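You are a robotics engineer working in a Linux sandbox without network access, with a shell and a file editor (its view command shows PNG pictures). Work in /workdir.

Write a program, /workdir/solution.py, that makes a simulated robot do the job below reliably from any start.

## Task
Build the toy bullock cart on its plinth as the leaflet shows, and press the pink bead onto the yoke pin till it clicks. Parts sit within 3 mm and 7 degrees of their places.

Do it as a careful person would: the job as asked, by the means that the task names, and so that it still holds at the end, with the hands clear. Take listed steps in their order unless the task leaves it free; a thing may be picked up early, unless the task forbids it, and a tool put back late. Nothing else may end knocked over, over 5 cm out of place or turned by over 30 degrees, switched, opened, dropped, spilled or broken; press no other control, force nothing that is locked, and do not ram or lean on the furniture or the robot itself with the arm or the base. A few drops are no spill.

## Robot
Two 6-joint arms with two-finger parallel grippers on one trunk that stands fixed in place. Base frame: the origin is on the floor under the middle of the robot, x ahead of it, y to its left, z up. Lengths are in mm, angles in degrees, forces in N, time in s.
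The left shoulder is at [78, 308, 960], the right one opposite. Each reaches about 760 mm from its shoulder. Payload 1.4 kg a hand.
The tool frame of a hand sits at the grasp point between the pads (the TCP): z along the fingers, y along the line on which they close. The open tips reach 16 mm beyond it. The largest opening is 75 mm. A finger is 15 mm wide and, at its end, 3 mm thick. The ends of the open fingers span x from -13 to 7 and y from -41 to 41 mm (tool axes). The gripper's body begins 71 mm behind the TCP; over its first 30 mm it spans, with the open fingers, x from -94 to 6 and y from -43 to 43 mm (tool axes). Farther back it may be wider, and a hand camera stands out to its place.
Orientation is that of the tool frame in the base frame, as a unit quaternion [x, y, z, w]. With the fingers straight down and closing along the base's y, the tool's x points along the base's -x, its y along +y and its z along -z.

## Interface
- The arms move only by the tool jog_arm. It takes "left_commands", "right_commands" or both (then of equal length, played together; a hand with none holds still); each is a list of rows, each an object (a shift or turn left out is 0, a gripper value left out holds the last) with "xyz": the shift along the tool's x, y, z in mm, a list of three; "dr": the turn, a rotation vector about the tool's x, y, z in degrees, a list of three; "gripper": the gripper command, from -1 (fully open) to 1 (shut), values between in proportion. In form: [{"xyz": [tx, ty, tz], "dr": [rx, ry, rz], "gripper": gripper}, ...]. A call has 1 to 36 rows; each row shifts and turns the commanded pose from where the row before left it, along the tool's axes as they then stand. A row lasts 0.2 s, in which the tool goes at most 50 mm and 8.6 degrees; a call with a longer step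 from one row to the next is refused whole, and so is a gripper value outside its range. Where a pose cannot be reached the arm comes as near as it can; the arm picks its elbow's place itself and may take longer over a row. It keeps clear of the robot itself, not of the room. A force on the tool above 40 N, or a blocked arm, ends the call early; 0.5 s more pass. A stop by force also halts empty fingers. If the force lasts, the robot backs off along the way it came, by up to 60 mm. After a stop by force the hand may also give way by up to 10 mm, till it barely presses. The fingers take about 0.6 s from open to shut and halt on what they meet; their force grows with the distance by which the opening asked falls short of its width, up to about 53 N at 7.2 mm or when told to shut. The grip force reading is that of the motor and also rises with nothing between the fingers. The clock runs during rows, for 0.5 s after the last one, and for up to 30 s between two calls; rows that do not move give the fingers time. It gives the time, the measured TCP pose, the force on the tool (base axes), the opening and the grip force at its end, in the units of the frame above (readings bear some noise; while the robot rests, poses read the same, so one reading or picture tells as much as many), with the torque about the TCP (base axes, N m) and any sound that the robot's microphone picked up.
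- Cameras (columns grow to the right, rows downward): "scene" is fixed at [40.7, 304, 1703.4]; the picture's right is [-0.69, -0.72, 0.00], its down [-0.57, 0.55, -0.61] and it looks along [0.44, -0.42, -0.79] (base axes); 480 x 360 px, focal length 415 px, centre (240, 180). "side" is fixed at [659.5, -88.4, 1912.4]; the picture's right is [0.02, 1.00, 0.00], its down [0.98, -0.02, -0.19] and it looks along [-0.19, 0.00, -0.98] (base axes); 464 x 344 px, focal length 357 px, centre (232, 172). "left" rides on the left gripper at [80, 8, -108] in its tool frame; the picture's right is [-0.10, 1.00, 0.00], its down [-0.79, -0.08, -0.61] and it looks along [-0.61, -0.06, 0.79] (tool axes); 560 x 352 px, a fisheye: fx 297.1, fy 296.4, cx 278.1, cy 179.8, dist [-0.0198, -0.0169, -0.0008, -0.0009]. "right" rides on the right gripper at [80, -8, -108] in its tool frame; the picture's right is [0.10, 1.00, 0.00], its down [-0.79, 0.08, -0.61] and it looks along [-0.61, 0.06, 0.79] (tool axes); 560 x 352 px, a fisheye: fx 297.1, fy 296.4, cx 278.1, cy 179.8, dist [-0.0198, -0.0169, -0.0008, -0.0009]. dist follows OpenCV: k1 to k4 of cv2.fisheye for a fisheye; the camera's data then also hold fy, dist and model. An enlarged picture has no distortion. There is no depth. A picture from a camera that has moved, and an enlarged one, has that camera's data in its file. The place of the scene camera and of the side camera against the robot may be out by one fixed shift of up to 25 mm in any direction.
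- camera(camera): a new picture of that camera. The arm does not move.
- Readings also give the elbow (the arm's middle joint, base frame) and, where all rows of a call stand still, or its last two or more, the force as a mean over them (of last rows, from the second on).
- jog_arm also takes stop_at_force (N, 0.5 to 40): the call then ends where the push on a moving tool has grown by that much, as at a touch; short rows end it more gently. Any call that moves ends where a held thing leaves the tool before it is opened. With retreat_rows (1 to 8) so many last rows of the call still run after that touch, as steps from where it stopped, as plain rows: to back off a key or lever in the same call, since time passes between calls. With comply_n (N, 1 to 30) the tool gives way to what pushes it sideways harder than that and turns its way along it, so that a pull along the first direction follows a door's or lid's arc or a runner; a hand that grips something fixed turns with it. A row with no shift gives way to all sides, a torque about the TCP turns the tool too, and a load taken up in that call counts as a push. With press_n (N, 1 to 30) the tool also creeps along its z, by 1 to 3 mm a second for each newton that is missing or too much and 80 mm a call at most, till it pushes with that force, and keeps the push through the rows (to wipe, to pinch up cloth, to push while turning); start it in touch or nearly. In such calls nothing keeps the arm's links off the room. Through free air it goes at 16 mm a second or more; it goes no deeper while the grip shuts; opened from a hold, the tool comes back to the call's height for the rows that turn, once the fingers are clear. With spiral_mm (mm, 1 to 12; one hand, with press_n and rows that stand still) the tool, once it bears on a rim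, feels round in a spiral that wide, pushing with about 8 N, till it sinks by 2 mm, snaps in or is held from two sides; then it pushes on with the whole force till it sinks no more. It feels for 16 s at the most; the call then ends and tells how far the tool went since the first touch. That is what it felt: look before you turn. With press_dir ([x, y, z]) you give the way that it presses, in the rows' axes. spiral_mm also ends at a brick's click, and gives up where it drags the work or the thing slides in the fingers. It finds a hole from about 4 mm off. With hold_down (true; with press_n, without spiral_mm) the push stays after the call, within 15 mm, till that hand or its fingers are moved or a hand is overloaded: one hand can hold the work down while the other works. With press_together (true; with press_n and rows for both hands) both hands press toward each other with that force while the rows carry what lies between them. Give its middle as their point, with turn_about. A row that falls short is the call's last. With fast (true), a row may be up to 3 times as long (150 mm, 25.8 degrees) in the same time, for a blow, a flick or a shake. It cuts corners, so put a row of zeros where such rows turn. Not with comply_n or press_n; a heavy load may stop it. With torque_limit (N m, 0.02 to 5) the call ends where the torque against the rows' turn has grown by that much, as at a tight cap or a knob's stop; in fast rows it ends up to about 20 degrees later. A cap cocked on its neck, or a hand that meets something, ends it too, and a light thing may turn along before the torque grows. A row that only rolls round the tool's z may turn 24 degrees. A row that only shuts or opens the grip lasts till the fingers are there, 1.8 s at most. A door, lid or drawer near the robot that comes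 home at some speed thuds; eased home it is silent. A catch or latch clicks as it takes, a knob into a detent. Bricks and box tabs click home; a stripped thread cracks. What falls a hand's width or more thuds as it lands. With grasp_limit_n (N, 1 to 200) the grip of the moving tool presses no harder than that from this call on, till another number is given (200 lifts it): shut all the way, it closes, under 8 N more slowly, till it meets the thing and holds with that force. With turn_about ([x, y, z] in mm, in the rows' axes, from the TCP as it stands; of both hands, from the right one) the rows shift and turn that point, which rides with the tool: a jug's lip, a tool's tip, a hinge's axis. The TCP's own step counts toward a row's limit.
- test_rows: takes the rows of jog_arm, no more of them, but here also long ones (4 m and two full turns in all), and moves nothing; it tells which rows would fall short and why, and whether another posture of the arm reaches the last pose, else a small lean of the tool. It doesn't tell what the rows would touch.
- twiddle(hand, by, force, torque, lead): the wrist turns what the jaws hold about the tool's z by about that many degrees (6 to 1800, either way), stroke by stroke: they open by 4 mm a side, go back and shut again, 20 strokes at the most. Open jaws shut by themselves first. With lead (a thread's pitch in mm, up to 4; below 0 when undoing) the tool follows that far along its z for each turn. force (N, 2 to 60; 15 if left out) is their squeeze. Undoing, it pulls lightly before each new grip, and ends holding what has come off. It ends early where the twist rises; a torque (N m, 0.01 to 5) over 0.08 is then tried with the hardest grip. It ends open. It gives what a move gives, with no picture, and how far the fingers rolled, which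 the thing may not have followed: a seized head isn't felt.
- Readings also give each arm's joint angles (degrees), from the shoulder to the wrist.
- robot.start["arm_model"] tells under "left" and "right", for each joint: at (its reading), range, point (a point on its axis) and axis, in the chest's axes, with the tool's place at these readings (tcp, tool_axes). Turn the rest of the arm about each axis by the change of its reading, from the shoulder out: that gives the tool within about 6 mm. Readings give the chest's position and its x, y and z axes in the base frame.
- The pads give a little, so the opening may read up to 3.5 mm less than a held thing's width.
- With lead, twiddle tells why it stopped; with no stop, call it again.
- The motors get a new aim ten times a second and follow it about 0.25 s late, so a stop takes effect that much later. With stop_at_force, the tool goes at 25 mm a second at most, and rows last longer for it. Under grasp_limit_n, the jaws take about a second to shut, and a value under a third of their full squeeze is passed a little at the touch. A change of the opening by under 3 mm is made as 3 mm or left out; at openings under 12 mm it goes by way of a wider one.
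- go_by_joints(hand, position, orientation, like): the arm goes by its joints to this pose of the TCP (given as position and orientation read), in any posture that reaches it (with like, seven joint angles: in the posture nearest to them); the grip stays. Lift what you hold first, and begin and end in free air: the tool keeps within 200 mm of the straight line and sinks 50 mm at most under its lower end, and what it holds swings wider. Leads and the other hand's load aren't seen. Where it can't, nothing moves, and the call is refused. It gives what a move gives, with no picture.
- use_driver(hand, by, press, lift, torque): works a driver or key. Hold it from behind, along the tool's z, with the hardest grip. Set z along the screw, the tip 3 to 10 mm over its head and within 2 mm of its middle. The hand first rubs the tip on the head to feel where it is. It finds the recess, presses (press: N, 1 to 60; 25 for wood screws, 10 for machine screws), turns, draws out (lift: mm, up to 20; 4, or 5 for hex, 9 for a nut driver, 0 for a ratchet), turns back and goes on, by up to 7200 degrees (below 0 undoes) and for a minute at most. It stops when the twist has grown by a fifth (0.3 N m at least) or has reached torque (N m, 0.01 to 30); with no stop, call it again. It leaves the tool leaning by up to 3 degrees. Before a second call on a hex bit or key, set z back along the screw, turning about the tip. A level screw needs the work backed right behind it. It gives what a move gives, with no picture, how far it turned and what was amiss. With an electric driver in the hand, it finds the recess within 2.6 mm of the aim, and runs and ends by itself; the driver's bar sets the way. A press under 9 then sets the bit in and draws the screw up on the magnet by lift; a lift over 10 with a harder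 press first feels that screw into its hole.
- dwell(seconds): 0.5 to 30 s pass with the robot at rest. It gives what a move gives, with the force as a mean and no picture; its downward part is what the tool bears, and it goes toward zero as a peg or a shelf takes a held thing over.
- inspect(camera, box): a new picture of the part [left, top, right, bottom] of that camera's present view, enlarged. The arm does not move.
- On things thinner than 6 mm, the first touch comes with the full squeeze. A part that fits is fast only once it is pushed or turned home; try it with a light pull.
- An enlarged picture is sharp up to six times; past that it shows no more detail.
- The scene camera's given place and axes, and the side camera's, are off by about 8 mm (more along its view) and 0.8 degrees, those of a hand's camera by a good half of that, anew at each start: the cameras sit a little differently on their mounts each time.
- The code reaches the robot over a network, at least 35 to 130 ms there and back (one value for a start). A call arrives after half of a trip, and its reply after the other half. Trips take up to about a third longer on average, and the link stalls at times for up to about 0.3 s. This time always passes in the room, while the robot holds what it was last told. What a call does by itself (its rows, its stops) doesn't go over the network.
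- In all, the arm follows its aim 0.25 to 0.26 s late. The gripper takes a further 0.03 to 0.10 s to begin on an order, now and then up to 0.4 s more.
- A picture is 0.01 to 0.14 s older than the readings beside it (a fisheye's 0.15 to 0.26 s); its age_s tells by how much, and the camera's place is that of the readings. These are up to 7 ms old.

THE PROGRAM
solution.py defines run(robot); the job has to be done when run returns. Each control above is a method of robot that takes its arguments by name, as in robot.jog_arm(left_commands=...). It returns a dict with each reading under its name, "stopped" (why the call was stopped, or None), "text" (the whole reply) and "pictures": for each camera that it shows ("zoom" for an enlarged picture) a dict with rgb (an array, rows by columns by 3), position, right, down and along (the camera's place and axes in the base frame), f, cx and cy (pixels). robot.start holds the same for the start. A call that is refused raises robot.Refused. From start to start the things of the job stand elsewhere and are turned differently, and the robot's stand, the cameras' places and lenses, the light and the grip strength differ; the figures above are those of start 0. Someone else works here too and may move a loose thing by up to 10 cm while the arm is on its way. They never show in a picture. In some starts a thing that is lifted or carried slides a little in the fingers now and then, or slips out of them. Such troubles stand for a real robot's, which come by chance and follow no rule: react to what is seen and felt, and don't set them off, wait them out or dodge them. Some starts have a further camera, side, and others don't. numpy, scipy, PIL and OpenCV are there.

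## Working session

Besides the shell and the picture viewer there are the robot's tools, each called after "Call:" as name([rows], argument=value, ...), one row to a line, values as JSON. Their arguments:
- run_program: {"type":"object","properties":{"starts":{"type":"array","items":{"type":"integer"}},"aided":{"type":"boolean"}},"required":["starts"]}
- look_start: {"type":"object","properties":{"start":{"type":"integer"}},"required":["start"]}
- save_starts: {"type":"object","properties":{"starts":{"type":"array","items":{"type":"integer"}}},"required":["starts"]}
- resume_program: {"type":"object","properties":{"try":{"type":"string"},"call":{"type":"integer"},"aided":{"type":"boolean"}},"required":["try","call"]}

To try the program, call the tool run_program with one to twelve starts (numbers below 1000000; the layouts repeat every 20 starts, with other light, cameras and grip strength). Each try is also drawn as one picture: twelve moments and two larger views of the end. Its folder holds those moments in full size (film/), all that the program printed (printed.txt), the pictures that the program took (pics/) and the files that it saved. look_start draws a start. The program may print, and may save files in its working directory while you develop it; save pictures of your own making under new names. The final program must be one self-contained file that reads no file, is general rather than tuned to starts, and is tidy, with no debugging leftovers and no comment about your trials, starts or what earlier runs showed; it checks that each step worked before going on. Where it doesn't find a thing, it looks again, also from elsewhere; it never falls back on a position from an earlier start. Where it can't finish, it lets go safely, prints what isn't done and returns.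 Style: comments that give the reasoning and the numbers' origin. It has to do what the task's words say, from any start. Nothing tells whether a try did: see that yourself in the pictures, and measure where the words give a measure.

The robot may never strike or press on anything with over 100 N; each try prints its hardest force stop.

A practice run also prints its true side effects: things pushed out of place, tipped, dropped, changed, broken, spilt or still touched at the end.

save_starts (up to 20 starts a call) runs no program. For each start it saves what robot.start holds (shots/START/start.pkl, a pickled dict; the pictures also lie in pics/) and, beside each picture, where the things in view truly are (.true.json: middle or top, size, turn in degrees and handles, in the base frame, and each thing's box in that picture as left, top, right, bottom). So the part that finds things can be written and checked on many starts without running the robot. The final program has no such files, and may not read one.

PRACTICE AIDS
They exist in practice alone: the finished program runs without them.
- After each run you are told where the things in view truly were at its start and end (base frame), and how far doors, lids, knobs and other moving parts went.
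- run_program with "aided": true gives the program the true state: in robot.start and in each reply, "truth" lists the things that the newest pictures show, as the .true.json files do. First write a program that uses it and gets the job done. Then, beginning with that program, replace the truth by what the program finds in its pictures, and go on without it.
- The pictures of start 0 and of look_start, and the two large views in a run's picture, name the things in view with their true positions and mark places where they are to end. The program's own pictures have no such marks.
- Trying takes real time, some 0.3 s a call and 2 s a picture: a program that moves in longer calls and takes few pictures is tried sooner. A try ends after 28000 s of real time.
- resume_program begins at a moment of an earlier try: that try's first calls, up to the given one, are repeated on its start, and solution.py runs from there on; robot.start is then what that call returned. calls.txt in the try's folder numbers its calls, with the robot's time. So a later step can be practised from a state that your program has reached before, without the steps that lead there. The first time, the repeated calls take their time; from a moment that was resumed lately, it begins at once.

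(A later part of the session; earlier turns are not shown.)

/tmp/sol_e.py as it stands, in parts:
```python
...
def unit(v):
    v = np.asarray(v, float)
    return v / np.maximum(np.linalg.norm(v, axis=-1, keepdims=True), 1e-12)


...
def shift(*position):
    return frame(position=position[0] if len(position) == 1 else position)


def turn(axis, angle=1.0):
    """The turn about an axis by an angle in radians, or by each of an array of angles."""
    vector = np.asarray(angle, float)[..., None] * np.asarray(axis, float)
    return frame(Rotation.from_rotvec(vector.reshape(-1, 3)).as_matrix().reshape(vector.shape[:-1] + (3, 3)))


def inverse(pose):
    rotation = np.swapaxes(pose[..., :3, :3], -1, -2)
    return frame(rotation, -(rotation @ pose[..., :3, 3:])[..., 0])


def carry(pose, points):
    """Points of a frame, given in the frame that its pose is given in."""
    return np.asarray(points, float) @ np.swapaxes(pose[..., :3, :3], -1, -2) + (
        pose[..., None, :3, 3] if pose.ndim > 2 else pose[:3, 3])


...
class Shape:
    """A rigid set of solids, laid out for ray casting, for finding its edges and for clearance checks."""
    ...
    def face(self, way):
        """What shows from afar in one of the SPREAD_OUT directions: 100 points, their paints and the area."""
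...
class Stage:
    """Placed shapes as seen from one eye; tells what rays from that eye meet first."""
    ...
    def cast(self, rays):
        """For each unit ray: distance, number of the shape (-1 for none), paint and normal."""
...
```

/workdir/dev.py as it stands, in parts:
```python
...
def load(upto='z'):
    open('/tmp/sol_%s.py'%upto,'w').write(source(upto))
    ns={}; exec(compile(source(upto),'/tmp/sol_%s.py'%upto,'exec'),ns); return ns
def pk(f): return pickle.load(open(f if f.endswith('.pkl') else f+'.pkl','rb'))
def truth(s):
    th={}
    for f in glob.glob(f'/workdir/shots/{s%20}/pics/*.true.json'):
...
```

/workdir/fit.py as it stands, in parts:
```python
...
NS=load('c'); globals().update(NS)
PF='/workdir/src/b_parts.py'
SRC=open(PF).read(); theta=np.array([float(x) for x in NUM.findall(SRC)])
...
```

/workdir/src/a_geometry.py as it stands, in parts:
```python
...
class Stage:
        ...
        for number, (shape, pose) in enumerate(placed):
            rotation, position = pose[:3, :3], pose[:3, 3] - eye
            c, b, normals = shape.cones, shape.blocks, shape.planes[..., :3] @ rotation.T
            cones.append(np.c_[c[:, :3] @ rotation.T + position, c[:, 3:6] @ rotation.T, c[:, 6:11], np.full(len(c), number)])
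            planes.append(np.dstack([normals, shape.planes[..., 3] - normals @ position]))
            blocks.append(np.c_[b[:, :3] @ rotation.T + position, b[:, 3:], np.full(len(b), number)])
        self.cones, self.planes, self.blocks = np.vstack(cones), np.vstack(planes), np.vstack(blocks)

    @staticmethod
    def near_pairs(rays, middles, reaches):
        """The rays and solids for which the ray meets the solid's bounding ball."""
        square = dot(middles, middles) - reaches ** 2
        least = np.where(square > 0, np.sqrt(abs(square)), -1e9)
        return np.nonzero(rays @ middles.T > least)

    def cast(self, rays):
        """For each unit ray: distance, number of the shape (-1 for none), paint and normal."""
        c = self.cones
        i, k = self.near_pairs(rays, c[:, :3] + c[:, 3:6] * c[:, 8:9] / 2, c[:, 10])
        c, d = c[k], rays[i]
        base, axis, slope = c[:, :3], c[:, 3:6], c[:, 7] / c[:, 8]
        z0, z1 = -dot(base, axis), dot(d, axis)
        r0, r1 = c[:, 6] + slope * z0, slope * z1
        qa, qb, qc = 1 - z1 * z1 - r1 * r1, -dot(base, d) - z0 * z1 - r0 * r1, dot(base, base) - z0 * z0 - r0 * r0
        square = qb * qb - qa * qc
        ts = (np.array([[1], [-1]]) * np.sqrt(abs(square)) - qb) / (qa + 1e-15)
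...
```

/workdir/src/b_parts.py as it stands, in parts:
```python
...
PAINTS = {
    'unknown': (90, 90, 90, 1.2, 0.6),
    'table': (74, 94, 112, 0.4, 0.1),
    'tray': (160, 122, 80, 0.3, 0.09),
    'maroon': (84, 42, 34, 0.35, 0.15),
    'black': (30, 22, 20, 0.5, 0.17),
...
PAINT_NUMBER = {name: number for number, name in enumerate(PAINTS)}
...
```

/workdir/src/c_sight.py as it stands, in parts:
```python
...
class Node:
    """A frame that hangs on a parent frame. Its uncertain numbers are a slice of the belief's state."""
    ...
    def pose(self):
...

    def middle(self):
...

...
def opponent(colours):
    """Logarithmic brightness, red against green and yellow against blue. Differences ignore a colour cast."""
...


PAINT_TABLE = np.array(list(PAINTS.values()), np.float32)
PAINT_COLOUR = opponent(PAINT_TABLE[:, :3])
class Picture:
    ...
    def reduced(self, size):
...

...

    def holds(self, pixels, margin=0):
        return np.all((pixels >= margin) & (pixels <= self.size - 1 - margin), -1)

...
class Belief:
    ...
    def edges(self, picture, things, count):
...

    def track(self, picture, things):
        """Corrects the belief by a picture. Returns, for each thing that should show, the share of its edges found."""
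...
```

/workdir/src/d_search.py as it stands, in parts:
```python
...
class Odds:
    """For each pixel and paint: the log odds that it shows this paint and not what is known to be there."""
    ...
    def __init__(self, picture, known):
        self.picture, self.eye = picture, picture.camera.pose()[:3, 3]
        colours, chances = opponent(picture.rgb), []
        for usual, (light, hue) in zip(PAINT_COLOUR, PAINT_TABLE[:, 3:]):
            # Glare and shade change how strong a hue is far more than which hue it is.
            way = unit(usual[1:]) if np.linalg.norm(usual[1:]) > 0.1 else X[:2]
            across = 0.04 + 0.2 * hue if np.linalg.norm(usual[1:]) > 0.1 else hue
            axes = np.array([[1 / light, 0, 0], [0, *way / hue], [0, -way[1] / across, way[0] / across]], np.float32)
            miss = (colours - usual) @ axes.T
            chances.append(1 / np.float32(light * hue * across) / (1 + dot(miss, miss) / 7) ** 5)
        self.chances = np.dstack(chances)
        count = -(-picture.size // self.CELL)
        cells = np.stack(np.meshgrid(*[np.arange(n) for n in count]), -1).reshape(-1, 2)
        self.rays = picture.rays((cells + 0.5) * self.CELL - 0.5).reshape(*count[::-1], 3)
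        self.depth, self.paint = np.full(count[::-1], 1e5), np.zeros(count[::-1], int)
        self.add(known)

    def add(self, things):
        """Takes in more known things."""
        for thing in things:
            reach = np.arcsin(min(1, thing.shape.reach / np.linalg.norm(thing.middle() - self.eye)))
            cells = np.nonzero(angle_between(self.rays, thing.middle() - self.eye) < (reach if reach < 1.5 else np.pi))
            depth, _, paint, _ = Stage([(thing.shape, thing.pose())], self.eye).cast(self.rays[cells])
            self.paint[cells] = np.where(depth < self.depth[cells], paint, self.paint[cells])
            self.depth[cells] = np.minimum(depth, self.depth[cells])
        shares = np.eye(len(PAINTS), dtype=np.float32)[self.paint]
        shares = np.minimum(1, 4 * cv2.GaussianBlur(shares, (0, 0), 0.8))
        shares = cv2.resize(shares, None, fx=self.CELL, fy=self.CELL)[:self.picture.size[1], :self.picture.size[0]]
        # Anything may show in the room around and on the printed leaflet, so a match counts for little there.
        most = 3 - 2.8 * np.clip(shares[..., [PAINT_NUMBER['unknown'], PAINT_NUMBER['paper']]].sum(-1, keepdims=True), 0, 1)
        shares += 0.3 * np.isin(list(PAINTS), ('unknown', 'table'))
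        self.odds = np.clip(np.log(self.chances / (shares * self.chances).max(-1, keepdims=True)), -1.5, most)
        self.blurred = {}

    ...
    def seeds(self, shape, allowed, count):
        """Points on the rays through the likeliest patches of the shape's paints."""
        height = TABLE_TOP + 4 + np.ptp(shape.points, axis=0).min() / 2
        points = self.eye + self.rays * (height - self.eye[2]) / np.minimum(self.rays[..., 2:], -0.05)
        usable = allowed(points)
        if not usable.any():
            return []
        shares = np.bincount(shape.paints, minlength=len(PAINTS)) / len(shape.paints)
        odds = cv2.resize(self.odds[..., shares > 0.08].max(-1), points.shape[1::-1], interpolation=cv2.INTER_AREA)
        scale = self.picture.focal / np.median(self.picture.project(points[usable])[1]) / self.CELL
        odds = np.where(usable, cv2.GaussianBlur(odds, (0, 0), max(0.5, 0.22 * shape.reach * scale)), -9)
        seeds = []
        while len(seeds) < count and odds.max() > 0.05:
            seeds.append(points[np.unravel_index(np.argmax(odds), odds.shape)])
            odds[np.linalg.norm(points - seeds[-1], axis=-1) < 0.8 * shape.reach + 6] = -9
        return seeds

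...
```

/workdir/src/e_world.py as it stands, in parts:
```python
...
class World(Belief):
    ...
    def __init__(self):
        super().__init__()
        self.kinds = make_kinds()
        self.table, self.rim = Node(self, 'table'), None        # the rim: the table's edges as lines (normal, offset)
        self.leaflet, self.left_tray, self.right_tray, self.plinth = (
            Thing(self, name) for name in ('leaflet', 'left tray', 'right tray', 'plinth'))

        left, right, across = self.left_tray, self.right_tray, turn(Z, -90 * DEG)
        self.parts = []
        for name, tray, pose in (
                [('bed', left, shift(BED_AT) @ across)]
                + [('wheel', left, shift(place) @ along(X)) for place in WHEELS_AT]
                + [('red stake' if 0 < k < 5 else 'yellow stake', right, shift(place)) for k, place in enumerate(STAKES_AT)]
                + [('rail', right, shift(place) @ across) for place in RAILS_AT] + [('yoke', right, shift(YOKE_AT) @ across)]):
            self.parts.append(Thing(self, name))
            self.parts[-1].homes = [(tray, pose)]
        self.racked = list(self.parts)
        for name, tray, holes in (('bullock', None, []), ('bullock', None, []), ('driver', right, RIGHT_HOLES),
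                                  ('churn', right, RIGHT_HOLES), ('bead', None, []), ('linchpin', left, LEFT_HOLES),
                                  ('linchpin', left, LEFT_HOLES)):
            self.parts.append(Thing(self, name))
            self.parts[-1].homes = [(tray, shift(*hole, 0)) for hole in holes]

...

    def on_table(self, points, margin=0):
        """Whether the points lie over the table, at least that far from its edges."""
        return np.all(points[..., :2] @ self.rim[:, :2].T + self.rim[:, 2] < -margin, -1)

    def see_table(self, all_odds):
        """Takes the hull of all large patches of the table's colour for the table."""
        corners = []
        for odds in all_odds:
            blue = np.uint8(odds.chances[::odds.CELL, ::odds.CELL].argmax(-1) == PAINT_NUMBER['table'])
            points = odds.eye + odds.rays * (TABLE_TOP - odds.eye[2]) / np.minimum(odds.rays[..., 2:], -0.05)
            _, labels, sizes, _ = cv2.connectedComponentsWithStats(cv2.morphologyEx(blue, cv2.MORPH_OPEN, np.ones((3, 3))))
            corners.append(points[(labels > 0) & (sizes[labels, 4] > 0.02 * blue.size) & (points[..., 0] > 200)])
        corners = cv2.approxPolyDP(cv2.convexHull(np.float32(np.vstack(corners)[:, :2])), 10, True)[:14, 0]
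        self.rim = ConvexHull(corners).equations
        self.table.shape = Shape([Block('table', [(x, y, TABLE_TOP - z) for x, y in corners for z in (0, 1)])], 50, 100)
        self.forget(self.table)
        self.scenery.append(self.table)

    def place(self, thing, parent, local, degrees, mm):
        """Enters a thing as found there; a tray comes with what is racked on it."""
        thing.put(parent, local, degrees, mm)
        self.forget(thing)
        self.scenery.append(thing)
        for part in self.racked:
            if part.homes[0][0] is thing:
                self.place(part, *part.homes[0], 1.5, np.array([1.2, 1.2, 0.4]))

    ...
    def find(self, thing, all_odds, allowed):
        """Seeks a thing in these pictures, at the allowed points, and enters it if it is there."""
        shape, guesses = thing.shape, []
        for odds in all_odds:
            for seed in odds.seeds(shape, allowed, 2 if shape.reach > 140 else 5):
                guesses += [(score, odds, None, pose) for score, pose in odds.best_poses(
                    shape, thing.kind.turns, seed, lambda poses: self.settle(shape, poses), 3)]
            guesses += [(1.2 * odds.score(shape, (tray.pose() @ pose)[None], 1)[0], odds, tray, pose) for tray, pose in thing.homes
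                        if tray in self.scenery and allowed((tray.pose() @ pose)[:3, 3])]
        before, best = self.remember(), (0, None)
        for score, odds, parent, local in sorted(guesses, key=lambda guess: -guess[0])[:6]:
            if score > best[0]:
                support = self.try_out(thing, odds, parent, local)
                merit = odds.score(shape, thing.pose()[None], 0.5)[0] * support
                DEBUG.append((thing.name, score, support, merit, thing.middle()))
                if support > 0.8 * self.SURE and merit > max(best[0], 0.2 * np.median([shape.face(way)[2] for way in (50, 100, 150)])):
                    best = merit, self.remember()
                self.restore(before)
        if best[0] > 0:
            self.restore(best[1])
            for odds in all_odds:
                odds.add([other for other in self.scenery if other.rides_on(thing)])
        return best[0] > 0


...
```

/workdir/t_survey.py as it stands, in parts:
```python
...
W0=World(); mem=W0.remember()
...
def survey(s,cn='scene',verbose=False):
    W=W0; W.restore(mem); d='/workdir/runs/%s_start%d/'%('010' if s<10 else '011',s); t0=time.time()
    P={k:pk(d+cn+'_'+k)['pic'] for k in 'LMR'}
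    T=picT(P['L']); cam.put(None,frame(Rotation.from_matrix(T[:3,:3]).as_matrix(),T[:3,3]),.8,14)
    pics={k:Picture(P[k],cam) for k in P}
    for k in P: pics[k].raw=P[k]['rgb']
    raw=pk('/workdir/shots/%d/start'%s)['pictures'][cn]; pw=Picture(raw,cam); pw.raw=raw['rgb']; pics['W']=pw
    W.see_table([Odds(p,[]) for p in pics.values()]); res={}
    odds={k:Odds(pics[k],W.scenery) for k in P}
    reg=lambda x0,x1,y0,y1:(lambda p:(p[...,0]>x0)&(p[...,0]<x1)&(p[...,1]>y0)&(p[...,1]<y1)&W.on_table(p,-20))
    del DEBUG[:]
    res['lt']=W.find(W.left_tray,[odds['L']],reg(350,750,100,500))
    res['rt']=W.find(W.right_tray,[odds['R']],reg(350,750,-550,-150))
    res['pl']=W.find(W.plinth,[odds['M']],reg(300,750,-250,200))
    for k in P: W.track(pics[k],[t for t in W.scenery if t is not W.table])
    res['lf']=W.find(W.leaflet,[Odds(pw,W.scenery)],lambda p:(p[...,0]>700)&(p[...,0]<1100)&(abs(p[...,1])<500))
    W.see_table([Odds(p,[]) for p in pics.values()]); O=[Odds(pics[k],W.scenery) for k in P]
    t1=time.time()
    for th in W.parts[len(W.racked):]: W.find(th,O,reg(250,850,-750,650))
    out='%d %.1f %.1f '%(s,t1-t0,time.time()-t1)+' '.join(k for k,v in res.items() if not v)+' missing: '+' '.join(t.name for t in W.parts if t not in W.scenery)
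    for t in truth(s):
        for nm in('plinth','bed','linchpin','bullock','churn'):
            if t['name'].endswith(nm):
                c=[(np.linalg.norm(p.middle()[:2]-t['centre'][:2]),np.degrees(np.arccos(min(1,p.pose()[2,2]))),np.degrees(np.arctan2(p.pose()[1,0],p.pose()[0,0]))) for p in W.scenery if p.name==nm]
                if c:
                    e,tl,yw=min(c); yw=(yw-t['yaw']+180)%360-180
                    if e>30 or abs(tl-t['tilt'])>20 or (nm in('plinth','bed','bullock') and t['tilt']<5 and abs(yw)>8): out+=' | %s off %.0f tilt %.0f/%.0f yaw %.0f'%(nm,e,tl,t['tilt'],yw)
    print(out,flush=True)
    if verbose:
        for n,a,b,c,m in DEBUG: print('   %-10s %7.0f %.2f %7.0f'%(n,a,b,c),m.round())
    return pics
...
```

View /workdir/v/out.png

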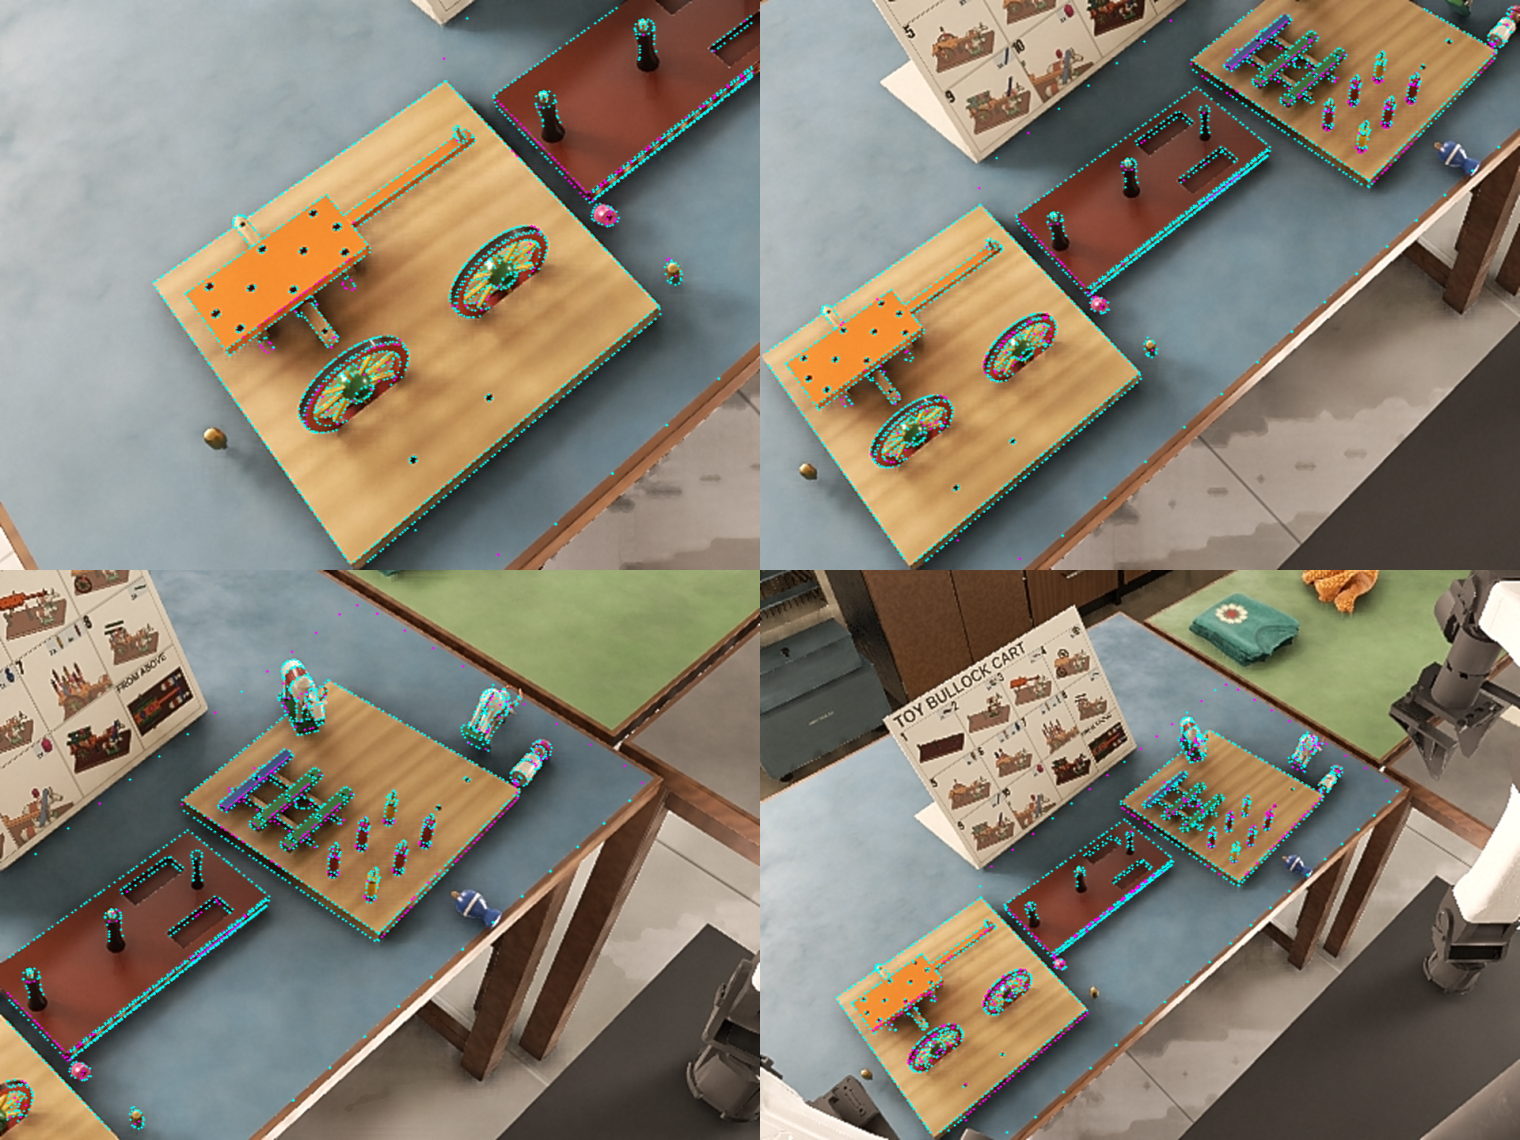

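```bash
cd /workdir && python3 - <<'E'
s=open('src/e_world.py').read()
a=s.index('    def on_table'); b=s.index('    def place(')
s=s[:a]+'''    def on_table(self, points, margin=0):
        """Whether the points lie over the table, at least that far from its edges."""
        low, high = self.table.shape.points.min(0) + margin, self.table.shape.points.max(0) - margin
        points = carry(inverse(self.table.pose()), points)
        return np.all(((points > low) & (points < high))[..., :2], -1)

    def see_table(self, pictures):
        """Takes the rectangle round all large blue patches for the table; its near edge sets the direction."""
        points = []
        for picture in pictures:
            hue = opponent(picture.reduced(2).rgb)[..., 1:]
            blue = cv2.morphologyEx(np.uint8(np.all((hue < (-0.05, -0.07)) & (hue > -0.5), -1)), cv2.MORPH_OPEN, np.ones((5, 5)))
            _, labels, sizes, _ = cv2.connectedComponentsWithStats(blue)
            pixels = np.argwhere((labels > 0) & (sizes[labels, 4] > 0.02 * blue.size))[:, ::-1]
            points.append(picture.level_points(2 * pixels + 0.5, TABLE_TOP))
        points = np.vstack(points)
        points = points[(abs(points[:, 0] - 550) < 350) & (abs(points[:, 1]) < 900)]
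        poses = shift(0, -50, TABLE_TOP) @ turn(Z, np.arange(-10, 10, 0.5) * DEG)
        points = carry(inverse(poses), points[ConvexHull(points[:, :2]).vertices])
        best = np.argmax(points[..., 0].min(1))
        (near, right, _), left = points[best].min(0), points[best, :, 1].max()
        self.table.shape = Shape([box('table', (near, near + 900), (right, left), (-1, 0))], 50, 100)
        self.place(self.table, None, poses[best], 0, 0)

'''+s[b:]
s=s.replace("""        self.table, self.rim = Node(self, 'table'), None        # the rim: the table's edges as lines (normal, offset)
""","""        self.table = Node(self, 'table')
""")
open('src/e_world.py','w').write(s)
s=open('src/c_sight.py').read()
s=s.replace("""    def holds(self, pixels""","""    def level_points(self, pixels, height):
        \"\"\"Where the rays through these pixels come down to that height.\"\"\"
        eye, rays = self.camera.pose()[:3, 3], self.rays(pixels)
        return eye + rays * (height - eye[2]) / np.minimum(rays[:, 2:], -0.05)

    def holds(self, pixels""",1)
open('src/c_sight.py','w').write(s)
s=open('src/d_search.py').read()
a=s.index("        colours, chances = opp"); b=s.index("        count = -(")
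s=s[:a]+'''        colours = opponent(picture.rgb)
        self.chances = np.dstack([self.chance(colours, paint) for paint in range(len(PAINTS))])
        self.grounds = self.chances.copy()
        for paint in PAINT_NUMBER['table'], PAINT_NUMBER['tray']:     # these are often in shadow, or in glare
            self.grounds[..., paint] += 0.3 * self.chance(colours, paint, -0.6) + 0.3 * self.chance(colours, paint, 0.55, 0.5)
'''+s[b:]
s=s.replace("""    def add(self, things):""","""    @staticmethod
    def chance(colours, paint, lighter=0.0, strength=1.0):
        usual, (light, hue) = PAINT_COLOUR[paint], PAINT_TABLE[paint, 3:]
        # Glare and shade change how strong a hue is far more than which hue it is.
        way, across = (unit(usual[1:]), 0.04 + 0.2 * hue) if np.linalg.norm(usual[1:]) > 0.1 else (X[:2], hue)
        axes = np.array([[1 / light, 0, 0], [0, *way / hue], [0, -way[1] / across, way[0] / across]], np.float32)
        miss = (colours - np.float32([usual[0] + lighter, *strength * usual[1:]])) @ axes.T
        return 1 / np.float32(light * hue * across) / (1 + dot(miss, miss) / 7) ** 5

    def add(self, things):""").replace("(shares * self.chances).max","(shares * self.grounds).max")
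open('src/d_search.py','w').write(s)
s=open('t_survey.py').read()
s=s.replace("W.see_table([Odds(p,[]) for p in pics.values()])","W.see_table(pics.values())").replace("&W.on_table(p,-20)","")
s=s.replace("    print(out,","    out+=' table %s %s'%(carry(W.table.pose(),W.table.shape.points.min(0)*[1,0,0])[0].round(),(W.table.shape.points[:,1].min().round(),W.table.shape.points[:,1].max().round()))\n    print(out.replace('np.float64',''),")
open('t_survey.py','w').write(s)
E
export OMP_NUM_THREADS=1 OPENBLAS_NUM_THREADS=1; (python3 t_survey.py scene 0 1 2 3 4 5 6 7 8 9 >/tmp/a.txt 2>&1 &) ; python3 t_survey.py scene 10 11 12 13 14 15 16 17 18 19 > /tmp/b.txt 2>&1; sleep 8; cat /tmp/a.txt /tmp/b.txt
python3 -c "
from dev import *
for s in range(20): print(s,' | '.join('%s %s t%d'%(t['name'].split()[-1][:5],' '.join('%d'%v for v in t['centre']),t['tilt']) for t in truth(s) if t['name'].split()[-1] in('linchpin','bullock','churn')))"
```

```text
0 3.3 11.4  missing: churn linchpin | linchpin off 347 tilt 177/2 yaw -60 | linchpin off 9 tilt 177/2 yaw -20 table 337.0 ((-616.0), (376.0))
1 3.8 9.9  missing:  | linchpin off 11 tilt 69/5 yaw 129 | linchpin off 28 tilt 85/2 yaw 149 table 329.0 ((-566.0), (618.0))
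2 2.9 8.8  missing: bullock bullock churn | linchpin off 1073 tilt 177/2 yaw 69 | linchpin off 1069 tilt 177/2 yaw 13 table 305.0 ((-853.0), (660.0))
3 2.9 8.3  missing: churn | linchpin off 13 tilt 56/2 yaw -27 | linchpin off 17 tilt 91/2 yaw 73 table 326.0 ((-625.0), (559.0))
4 2.5 9.2  missing:  | plinth off 33 tilt 0/0 yaw -1 | linchpin off 33 tilt 88/90 yaw 93 | linchpin off 31 tilt 89/90 yaw -101 | bullock off 33 tilt 88/90 yaw -2 | bed off 34 tilt 1/0 yaw -1 table 349.0 ((-599.0), (583.0))
5 2.8 8.4 pl missing:  table 392.0 ((-555.0), (621.0))
6 2.7 9.1  missing:  | linchpin off 30 tilt 96/2 yaw 148 | linchpin off 29 tilt 67/90 yaw 100 | churn off 22 tilt 67/97 yaw -82 table 340.0 ((-593.0), (590.0))
7 3.0 9.2  missing: bullock | linchpin off 15 tilt 62/2 yaw 20 table 292.0 ((-531.0), (652.0))
8 3.1 9.2  missing: churn | linchpin off 18 tilt 172/2 yaw -14 table 297.0 ((-529.0), (644.0))
9 3.2 9.1  missing: churn table 240.0 ((-470.0), (709.0))
10 3.8 11.1  missing: driver | linchpin off 10 tilt 90/2 yaw -178 table 291.0 ((-476.0), (703.0))
11 3.7 9.8  missing:  | bullock off 46 tilt 86/0 yaw 19 table 276.0 ((-641.0), (545.0))
12 3.4 8.6  missing: churn | linchpin off 17 tilt 75/2 yaw -162 | linchpin off 12 tilt 97/2 yaw 64 table 248.0 ((-519.0), (663.0))
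13 2.4 8.8  missing:  | linchpin off 13 tilt 64/2 yaw -91 | linchpin off 7 tilt 97/2 yaw -64 table 342.0 ((-533.0), (649.0))
14 3.2 9.2  missing: bullock | plinth off 10 tilt 0/0 yaw -180 | linchpin off 146 tilt 93/2 yaw -145 | churn off 31 tilt 80/0 yaw 1 table 347.0 ((-524.0), (656.0))
15 2.4 9.8  missing: bullock driver | linchpin off 303 tilt 71/2 yaw 79 | linchpin off 474 tilt 71/90 yaw -88 | bullock off 139 tilt 84/0 yaw 173 table 319.0 ((-462.0), (720.0))
16 2.9 9.2  missing:  | linchpin off 37 tilt 1/0 yaw -91 | linchpin off 32 tilt 95/2 yaw 56 | bed off 32 tilt 2/0 yaw -1 | churn off 35 tilt 57/98 yaw 153 table 250.0 ((-490.0), (694.0))
17 2.8 9.0  missing:  | linchpin off 15 tilt 68/0 yaw 124 | linchpin off 14 tilt 87/2 yaw 20 table 243.0 ((-514.0), (669.0))
18 2.7 9.0  missing: churn | linchpin off 14 tilt 60/2 yaw -89 table 334.0 ((-473.0), (715.0))
19 3.1 9.0  missing: churn | linchpin off 10 tilt 71/2 yaw 174 | linchpin off 4 tilt 94/2 yaw -32 table 344.0 ((-573.0), (610.0))
0 linch 542 373 755 t2 | linch 416 55 755 t2 | bullo 675 -431 798 t0 | churn 359 -366 753 t97
1 linch 442 191 761 t5 | linch 537 113 755 t2 | bullo 702 -401 798 t0 | churn 349 -358 752 t99
2 linch 386 473 755 t2 | linch 490 464 755 t2 | bullo 595 -436 798 t0 | churn 449 -499 753 t97
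3 linch 503 370 755 t2 | linch 469 56 755 t2 | bullo 642 -453 798 t0 | churn 695 -544 768 t0
4 linch 421 424 746 t90 | linch 377 110 746 t90 | bullo 631 -539 753 t90 | churn 455 -385 775 t0
5 linch 529 416 755 t2 | linch 445 373 755 t2 | bullo 639 -353 798 t0 | churn 604 -495 768 t0
6 linch 396 226 755 t2 | linch 529 372 746 t90 | bullo 760 -540 753 t90 | churn 362 -357 753 t97
7 linch 385 380 760 t0 | linch 505 472 755 t2 | bullo 465 -368 798 t0 | churn 415 -341 775 t0
8 linch 358 173 755 t2 | linch 335 407 746 t90 | bullo 648 -417 753 t90 | churn 386 -328 775 t0
9 linch 481 214 755 t2 | linch 462 517 755 t2 | bullo 555 -338 798 t0 | churn 251 -246 753 t98
10 linch 409 205 755 t2 | linch 373 522 755 t2 | bullo 634 -352 798 t0 | churn 421 -287 775 t0
11 linch 525 80 746 t90 | linch 428 372 760 t3 | bullo 622 -449 798 t0 | churn 399 -441 775 t0
12 linch 348 467 755 t2 | linch 304 470 755 t2 | bullo 647 -212 753 t90 | churn 239 -261 752 t116
13 linch 484 464 755 t2 | linch 423 474 755 t2 | bullo 626 -421 798 t0 | churn 420 -440 768 t0
14 linch 382 327 746 t90 | linch 405 470 755 t2 | bullo 675 -335 798 t0 | churn 460 -335 775 t0
15 linch 492 206 755 t2 | linch 481 547 746 t90 | bullo 581 -279 798 t0 | churn 451 -280 775 t0
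16 linch 339 393 760 t0 | linch 325 159 755 t2 | bullo 603 -502 779 t52 | churn 253 -366 753 t98
17 linch 299 282 755 t0 | linch 309 163 755 t2 | bullo 649 -362 779 t52 | churn 370 -485 753 t97
18 linch 501 539 746 t90 | linch 402 362 760 t2 | bullo 672 -392 782 t0 | churn 350 -304 752 t99
19 linch 397 335 755 t2 | linch 404 422 755 t2 | bullo 767 -397 753 t90 | churn 348 -249 752 t100
```

```bash
cd /workdir && export OMP_NUM_THREADS=1 OPENBLAS_NUM_THREADS=1; python3 t_survey.py scene 2 5 15 14 >/dev/null;  python3 t_survey.py scene 5 | grep -v tray | head -8; python3 t_survey.py scene 2 | grep "bull\|churn"; python3 t_survey.py scene 2 5 15 14 >/dev/null
```

```text
5 2.9 9.0 pl missing:  table 392.0 ((-555.0), (621.0))
   plinth       36331 0.16    6048 [564.  90. 777.]
   plinth       35940 0.26    9323 [588.  68. 777.]
   plinth       33288 0.23    7728 [571. 108. 777.]
   plinth       32635 0.12    3727 [ 515. -124.  777.]
   plinth       29312 0.14    4212 [ 557. -245.  777.]
   plinth       29009 0.15    3212 [ 553. -274.  777.]
   leaflet     248708 0.46   70850 [1012.   92.  875.]
2 3.1 9.8  missing: bullock bullock churn | linchpin off 1073 tilt 177/2 yaw 69 | linchpin off 1069 tilt 177/2 yaw 13 table 305.0 ((-853.0), (660.0))
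   bullock       6731 0.11     764 [ 687. -664.  782.]
   bullock       6714 0.11     762 [ 687. -663.  782.]
   bullock       6373 0.17    1074 [ 406. -680.  754.]
   bullock       6298 0.16     977 [ 674. -617.  782.]
   bullock       6138 0.13     804 [ 696. -620.  753.]
   bullock       5969 0.04     210 [ 651. -653.  783.]
   bullock       6731 0.11     764 [ 687. -664.  782.]
   bullock       6714 0.11     762 [ 687. -663.  782.]
   bullock       6373 0.17    1074 [ 406. -680.  754.]
   bullock       6298 0.16     977 [ 674. -617.  782.]
   bullock       6138 0.13     804 [ 696. -620.  753.]
   bullock       5969 0.04     210 [ 651. -653.  783.]
   churn          400 0.76     191 [ 471. -479.  757.]
   churn          391 0.75     150 [ 472. -489.  753.]
   churn          163 0.70     -91 [ 472. -485.  753.]
```

View /workdir/v/out.png

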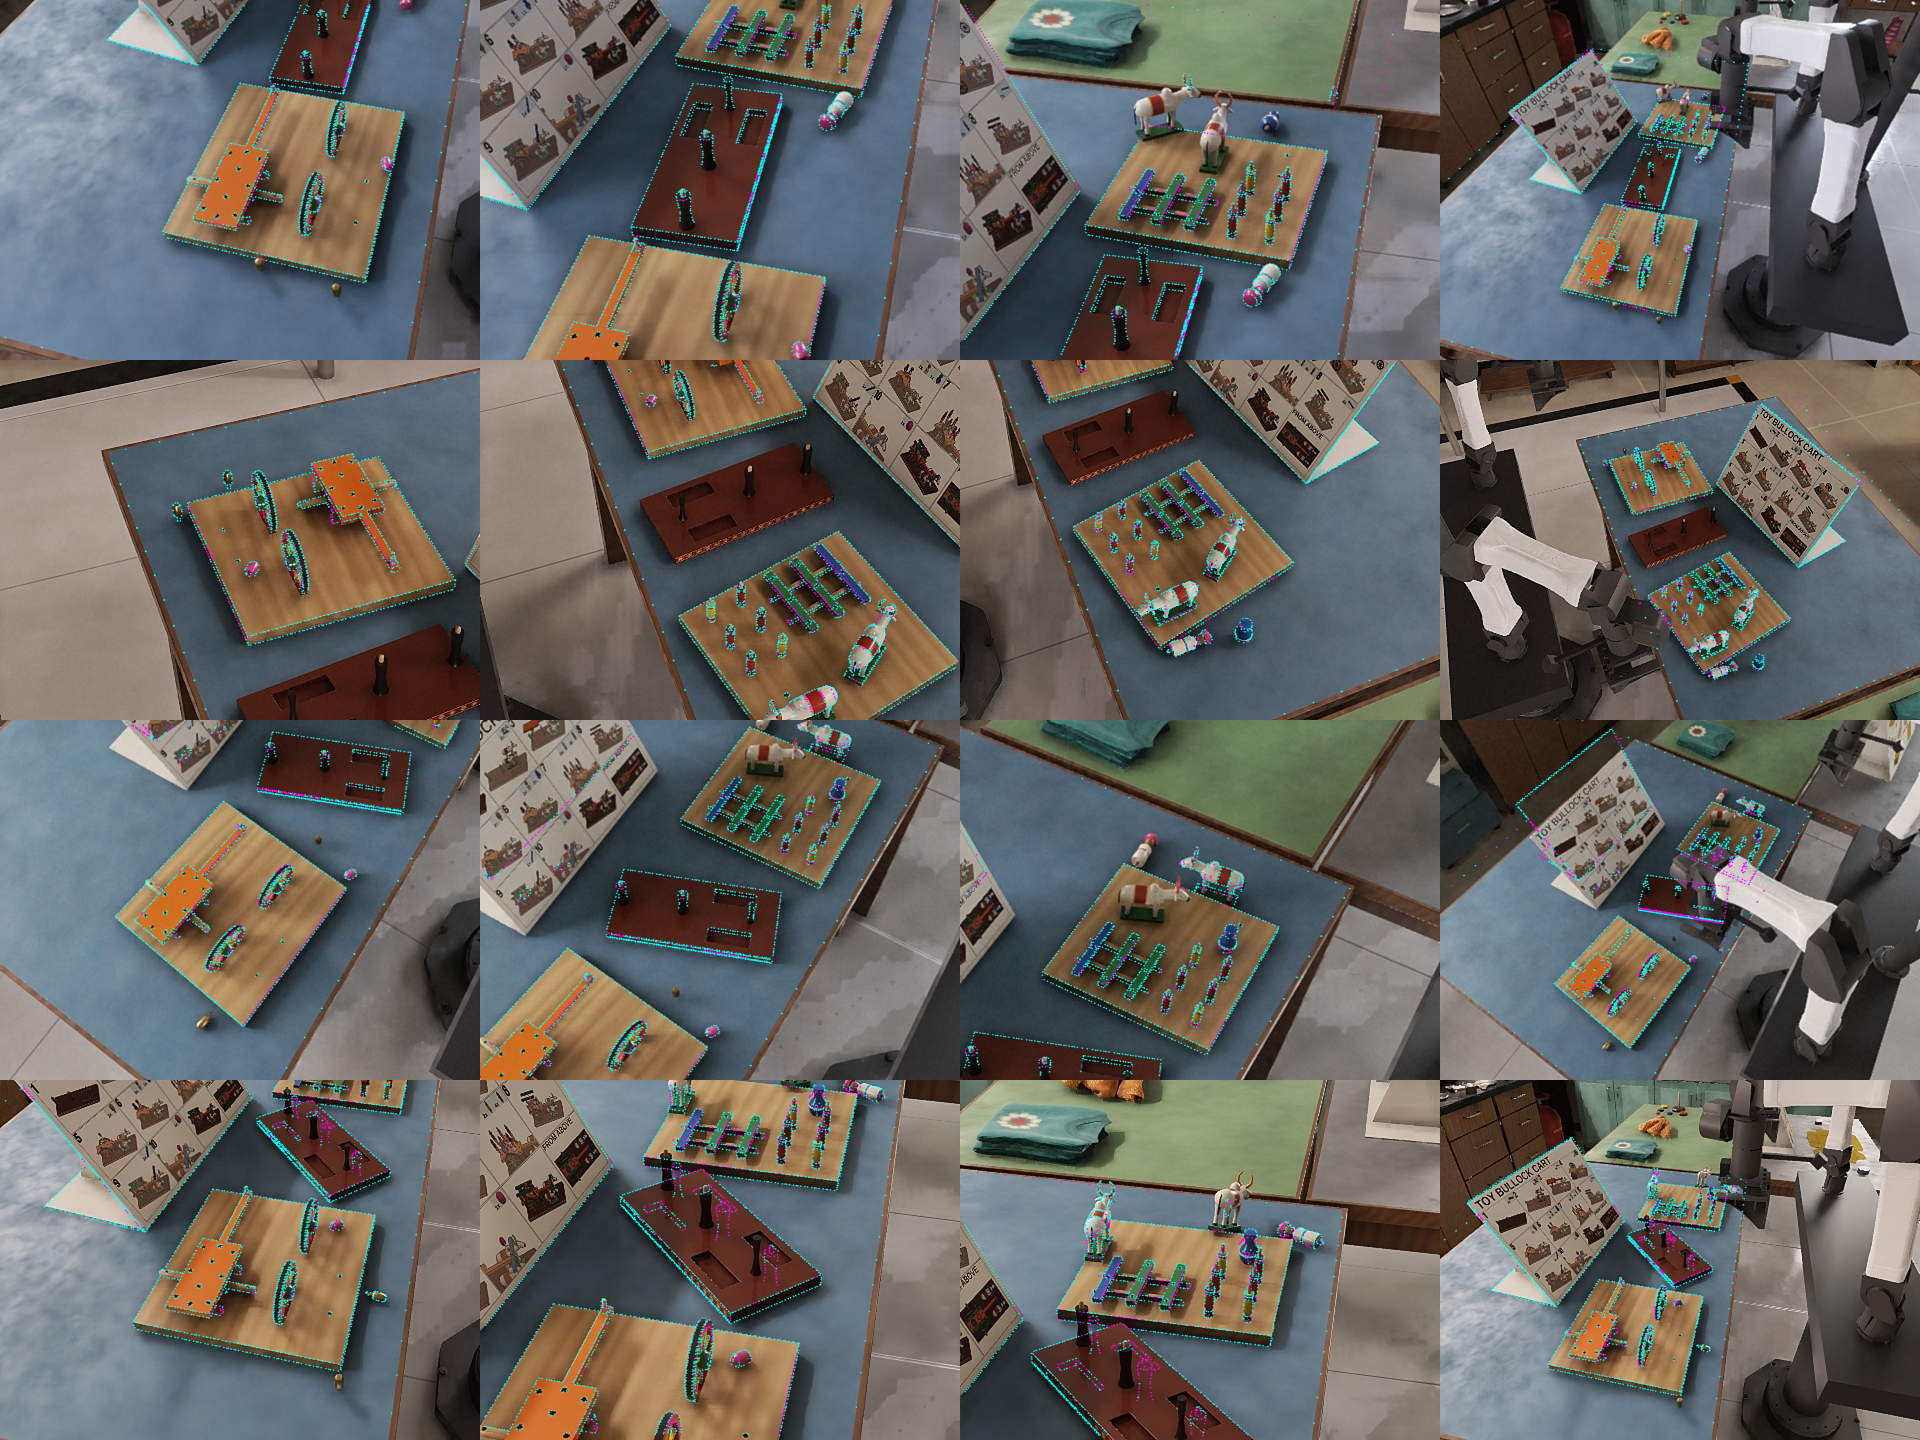

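```bash
cd /workdir && export OMP_NUM_THREADS=1 OPENBLAS_NUM_THREADS=1; python3 - <<'E'
s=open('src/e_world.py').read()
s=s.replace("""            pixels = np.argwhere((labels > 0) & (sizes[labels, 4] > 0.02 * blue.size))[:, ::-1]
            points.append(picture.level_points(2 * pixels + 0.5, TABLE_TOP))
""","""            for label in np.flatnonzero(sizes[1:, 4] > 0.02 * blue.size):
                patch = picture.level_points(2 * np.argwhere(labels == label + 1)[:, ::-1] + 0.5, TABLE_TOP)
                if np.mean(np.all(abs(patch[:, :2] - (600, 0)) < (250, 500), 1)) > 0.1:
                    points.append(patch)
""").replace("round all large blue patches","round all large blue patches before the robot")
open('src/e_world.py','w').write(s)
s=open('src/d_search.py').read()
s=s.replace("shares = np.bincount(shape.paints, minlength=len(PAINTS)) / len(shape.paints)","shares = np.bincount(np.concatenate([shape.face(way)[1] for way in (100, 150, 190)]), minlength=len(PAINTS)) / 300")
open('src/d_search.py','w').write(s)
s=open('t_survey.py').read()
s=s.replace("[odds['L']]","O").replace("[odds['R']]","O").replace("[odds['M']]","O").replace("for k in P}\n    reg","for k in P}; O=list(odds.values())\n    reg")
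open('t_survey.py','w').write(s)
E
cat > /tmp/c1.py <<'E'
import sys; sys.path.insert(0,'/workdir')
import t_survey; from t_survey import *
out=[]
for s in map(int,sys.argv[2:]):
    pics=survey(s)
    for k in 'LMR':
        p=pics[k]; sup=W0.track(p,[t for t in W0.scenery if t is not W0.table])
        st=Stage([(t.shape,t.pose()) for t in W0.scenery],p.camera.pose()[:3,3])
        px=np.argwhere(np.ones((p.size[1],p.size[0])))[:,::-1]
        R=[st.cast(p.rays(c)) for c in np.array_split(px,40)]; own=np.concatenate([r[1] for r in R]).reshape(p.size[::-1]); pa=np.concatenate([r[2] for r in R]).reshape(p.size[::-1]).astype(np.uint8)
        core=cv2.erode(pa,np.ones((3,3)))==cv2.dilate(pa,np.ones((3,3)))
        good=np.array([sup.get(t,0)>.6 and t.name!='linchpin' or t is W0.table or (t.name=='linchpin' and sup.get(t,0)>.6 and any(np.linalg.norm(t.middle()-u['centre'])<40 for u in truth(s) if 'linch' in u['name'])) for t in W0.scenery]+[False])[own]
        m=core&good; out.append((s,opponent(p.rgb)[m],pa[m]))
pickle.dump(out,open(sys.argv[1],'wb'))
E
(python3 /tmp/c1.py /tmp/ca.pkl 0 1 2 3 4 5 6 7 8 9 >/tmp/a.txt 2>&1 &) ; python3 /tmp/c1.py /tmp/cb.pkl 10 11 12 13 14 15 16 17 18 19 > /tmp/b.txt 2>&1; sleep 15
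cat > /tmp/c2.py <<'E'
import sys; sys.path.insert(0,'/workdir')
from dev import *
globals().update(load('c'))
D=pk('/tmp/ca')+pk('/tmp/cb'); np.set_printoptions(precision=2,suppress=True,linewidth=200)
T=PAINT_NUMBER['tray']; ref={s:np.median(np.vstack([c[p==T] for s2,c,p in D if s2==s]),0) for s in range(20)}
m=np.mean(list(ref.values()),0); print('tray',m,np.std(list(ref.values()),0))
for n,k in PAINT_NUMBER.items():
    c=np.vstack([c[p==k] for s,c,p in D]); c2=np.vstack([c[p==k]-ref[s]+m for s,c,p in D])
    if len(c)<50: continue
    q=lambda c:np.percentile(c,[5,25,50,75,95],axis=0).T
    print(n,len(c),PAINT_COLOUR[k],'|',*q(c),'| norm',np.diff(np.percentile(c2,[10,90],axis=0),axis=0)[0]/np.diff(np.percentile(c,[10,90],axis=0),axis=0)[0])
E
python3 /tmp/c2.py
```

```text
tray [4.83 0.25 0.48] [0.12 0.03 0.04]
table 3719468 [ 4.65 -0.21 -0.26] | [4.04 4.46 4.72 4.89 5.17] [-0.24 -0.21 -0.18 -0.14 -0.06] [-0.3  -0.25 -0.22 -0.17 -0.06] | norm [0.94 1.01 0.87]
tray 1446741 [4.86 0.25 0.5 ] | [4.09 4.64 4.8  4.95 5.14] [0.16 0.21 0.25 0.29 0.33] [0.36 0.43 0.48 0.53 0.59] | norm [0.91 0.74 0.72]
maroon 556788 [4.13 0.58 0.45] | [3.54 3.88 4.07 4.21 4.51] [0.32 0.47 0.55 0.63 0.74] [0.24 0.37 0.46 0.52 0.64] | norm [0.75 0.9  0.84]
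black 30075 [3.58 0.21 0.17] | [3.01 3.24 3.49 3.81 4.2 ] [0.11 0.2  0.27 0.37 0.58] [0.08 0.16 0.23 0.34 0.53] | norm [0.95 1.03 0.99]
hole 534 [3.66 0.49 0.66] | [3.14 3.37 3.57 3.76 4.08] [-0.29  0.87  1.03  1.12  1.23] [-0.62  0.88  1.08  1.29  1.59] | norm [0.98 1.02 1.02]
peg 7687 [4.9  0.23 0.47] | [4.11 4.52 4.79 5.01 5.27] [0.14 0.21 0.27 0.32 0.39] [0.32 0.42 0.49 0.54 0.66] | norm [0.96 1.   0.95]
orange 113683 [4.76 0.6  1.1 ] | [4.49 4.65 4.72 4.8  4.96] [0.41 0.54 0.6  0.64 0.72] [0.82 1.02 1.11 1.18 1.33] | norm [0.59 0.73 0.91]
red 25334 [4.21 0.97 0.78] | [3.65 3.94 4.23 4.43 4.85] [0.53 0.85 0.98 1.09 1.19] [0.41 0.69 0.81 0.91 1.08] | norm [0.98 0.95 0.94]
yellow 6609 [4.61 0.28 1.2 ] | [4.07 4.36 4.63 4.87 5.12] [0.15 0.23 0.3  0.35 0.42] [0.79 0.97 1.14 1.3  1.46] | norm [0.98 1.08 1.  ]
green 44059 [ 4.29 -0.52  0.27] | [3.59 4.03 4.25 4.46 4.7 ] [-0.67 -0.57 -0.48 -0.38 -0.18] [0.12 0.2  0.25 0.31 0.46] | norm [0.91 1.01 0.93]
blue 16503 [ 4.47 -0.29 -0.7 ] | [3.92 4.28 4.46 4.61 4.83] [-0.41 -0.33 -0.26 -0.19 -0.05] [-0.74 -0.67 -0.59 -0.5  -0.32] | norm [0.82 1.06 1.02]
pink 4771 [4.78 0.92 0.03] | [4.13 4.56 4.83 5.02 5.24] [0.39 0.64 0.79 0.89 0.99] [-0.05 -0.    0.03  0.09  0.23] | norm [0.99 0.99 0.86]
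white 32458 [5.16 0.05 0.12] | [4.62 5.05 5.25 5.37 5.52] [0.01 0.05 0.07 0.09 0.14] [0.04 0.08 0.12 0.17 0.26] | norm [1.01 1.01 0.95]
paper 978646 [5.25 0.03 0.06] | [4.15 4.83 5.08 5.27 5.46] [0.01 0.04 0.06 0.1  0.28] [0.01 0.06 0.1  0.16 0.32] | norm [1.01 1.   0.97]
brass 2489 [4.41 0.2  0.63] | [3.84 4.14 4.43 4.71 5.09] [0.07 0.17 0.23 0.29 0.4 ] [0.3  0.47 0.59 0.72 0.89] | norm [0.94 0.95 0.98]
skin 710 [4.59 0.48 0.69] | [3.69 4.23 4.53 4.7  4.95] [0.26 0.37 0.41 0.46 0.51] [0.25 0.43 0.5  0.58 0.67] | norm [1.09 1.02 0.95]
```

```bash
cd /workdir && export OMP_NUM_THREADS=1 OPENBLAS_NUM_THREADS=1; python3 - <<'E'
import numpy as np,re
M=np.array([[1/3,1,.5],[1/3,-1,.5],[1/3,0,-1]])
s=open('src/b_parts.py').read()
for n,c in dict(table=(4.72,-.19,-.23),blue=(4.46,-.27,-.62),pink=(4.8,.85,.03),white=(5.22,.06,.12),tray=(4.84,.25,.49),paper=(5.2,.05,.09)).items():
    rgb=np.round(np.exp(np.array(c)@np.linalg.inv(M))-12).astype(int)
    s=re.sub(r"'%s': \(\d+, \d+, \d+,"%n,"'%s': (%d, %d, %d,"%(n,*rgb),s)
open('src/b_parts.py','w').write(s)
s=open('src/d_search.py').read()
a=s.index("        self.chances = np.dstack"); b=s.index("        count = -(")
s=s[:a]+'''        # Each paint may be seen in plain light, in shadow or in glare.
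        self.chances = np.dstack([self.chance(colours, paint, 0, 1) + 0.4 * self.chance(colours, paint, -0.6, 0.9)
                                  + 0.1 * self.chance(colours, paint, 0.45, 0.55) for paint in range(len(PAINTS))])
'''+s[b:]
s=s.replace("lighter=0.0, strength=1.0","lighter, strength").replace("self.grounds","self.chances").replace("PAINT_TABLE[paint, 3:]\n","0.8 * PAINT_TABLE[paint, 3:]\n")
s=s.replace("""        most = 3 - 2.8 * np.clip(shares[..., [PAINT_NUMBER['unknown'], PAINT_NUMBER['paper']]].sum(-1, keepdims=True), 0, 1)
""","""        dull = np.where(np.isin(list(PAINTS), ('blue', 'pink', 'red', 'orange')), 0.3, 1).astype(np.float32)
        most = 3 - 2.8 * np.maximum(dull * shares[..., [PAINT_NUMBER['unknown']]], shares[..., [PAINT_NUMBER['paper']]])
""")
open('src/d_search.py','w').write(s)
s=open('src/e_world.py').read()
s=s.replace("0.2 * np.median","0.15 * np.median")
open('src/e_world.py','w').write(s)
E
(python3 t_survey.py scene 0 1 2 3 4 5 6 7 8 9 >/tmp/a.txt 2>&1 &) ; python3 t_survey.py scene 10 11 12 13 14 15 16 17 18 19 > /tmp/b.txt 2>&1; sleep 8; cat /tmp/a.txt /tmp/b.txt | sed -E 's/\| linchpin off [0-3]?[0-9] [^|t]*tilt [0-9\/]* yaw -?[0-9]* //g'
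```

```text
0 5.0 10.6  missing:  | linchpin off 341 tilt 175/2 yaw -51 table 336.0 ((-611.0), (382.0))
1 5.3 10.5  missing:  | linchpin off 147 tilt 70/2 yaw 160 table 315.0 ((-578.0), (604.0))
2 4.8 10.0  missing:  | linchpin off 82 tilt 175/2 yaw 7 | bullock off 37 tilt 1/0 yaw -0 | churn off 36 tilt 99/97 yaw -90 table 317.0 ((-530.0), (650.0))
3 5.1 9.4  missing: churn table 326.0 ((-627.0), (558.0))
4 4.7 9.6  missing:  | plinth off 32 tilt 0/0 yaw -0 | bullock off 31 tilt 88/90 yaw -2 | bed off 33 tilt 1/0 yaw -1 table 351.0 ((-598.0), (584.0))
5 5.0 9.6  missing:  table 392.0 ((-559.0), (619.0))
6 4.7 9.2  missing:  table 339.0 ((-594.0), (588.0))
7 5.0 9.7  missing: bullock | linchpin off 573 tilt 79/0 yaw 79 | linchpin off 636 tilt 79/2 yaw -42 table 294.0 ((-542.0), (644.0))
8 5.1 9.8  missing:  table 298.0 ((-527.0), (646.0))
9 4.7 9.6  missing:  table 240.0 ((-470.0), (710.0))
10 5.3 10.5  missing: driver table 290.0 ((-477.0), (703.0))
11 5.0 10.0  missing:  | bullock off 46 tilt 86/0 yaw 19 table 276.0 ((-640.0), (546.0))
12 5.3 10.0  missing:  | churn off 17 tilt 67/116 yaw -67 table 245.0 ((-522.0), (661.0))
13 5.2 9.6  missing:  table 341.0 ((-525.0), (653.0))
14 5.2 10.0  missing:  | plinth off 9 tilt 0/0 yaw -180 table 344.0 ((-516.0), (665.0))
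15 4.5 9.8  missing:  | linchpin off 351 tilt 70/2 yaw -75 table 319.0 ((-460.0), (722.0))
16 5.0 7.8  missing:  | bed off 32 tilt 2/0 yaw -1 | churn off 35 tilt 55/98 yaw 149 table 248.0 ((-490.0), (694.0))
17 4.9 9.0  missing:  table 238.0 ((-504.0), (677.0))
18 4.7 9.8  missing:  table 334.0 ((-471.0), (715.0))
19 5.1 9.8  missing:  table 347.0 ((-582.0), (602.0))
```

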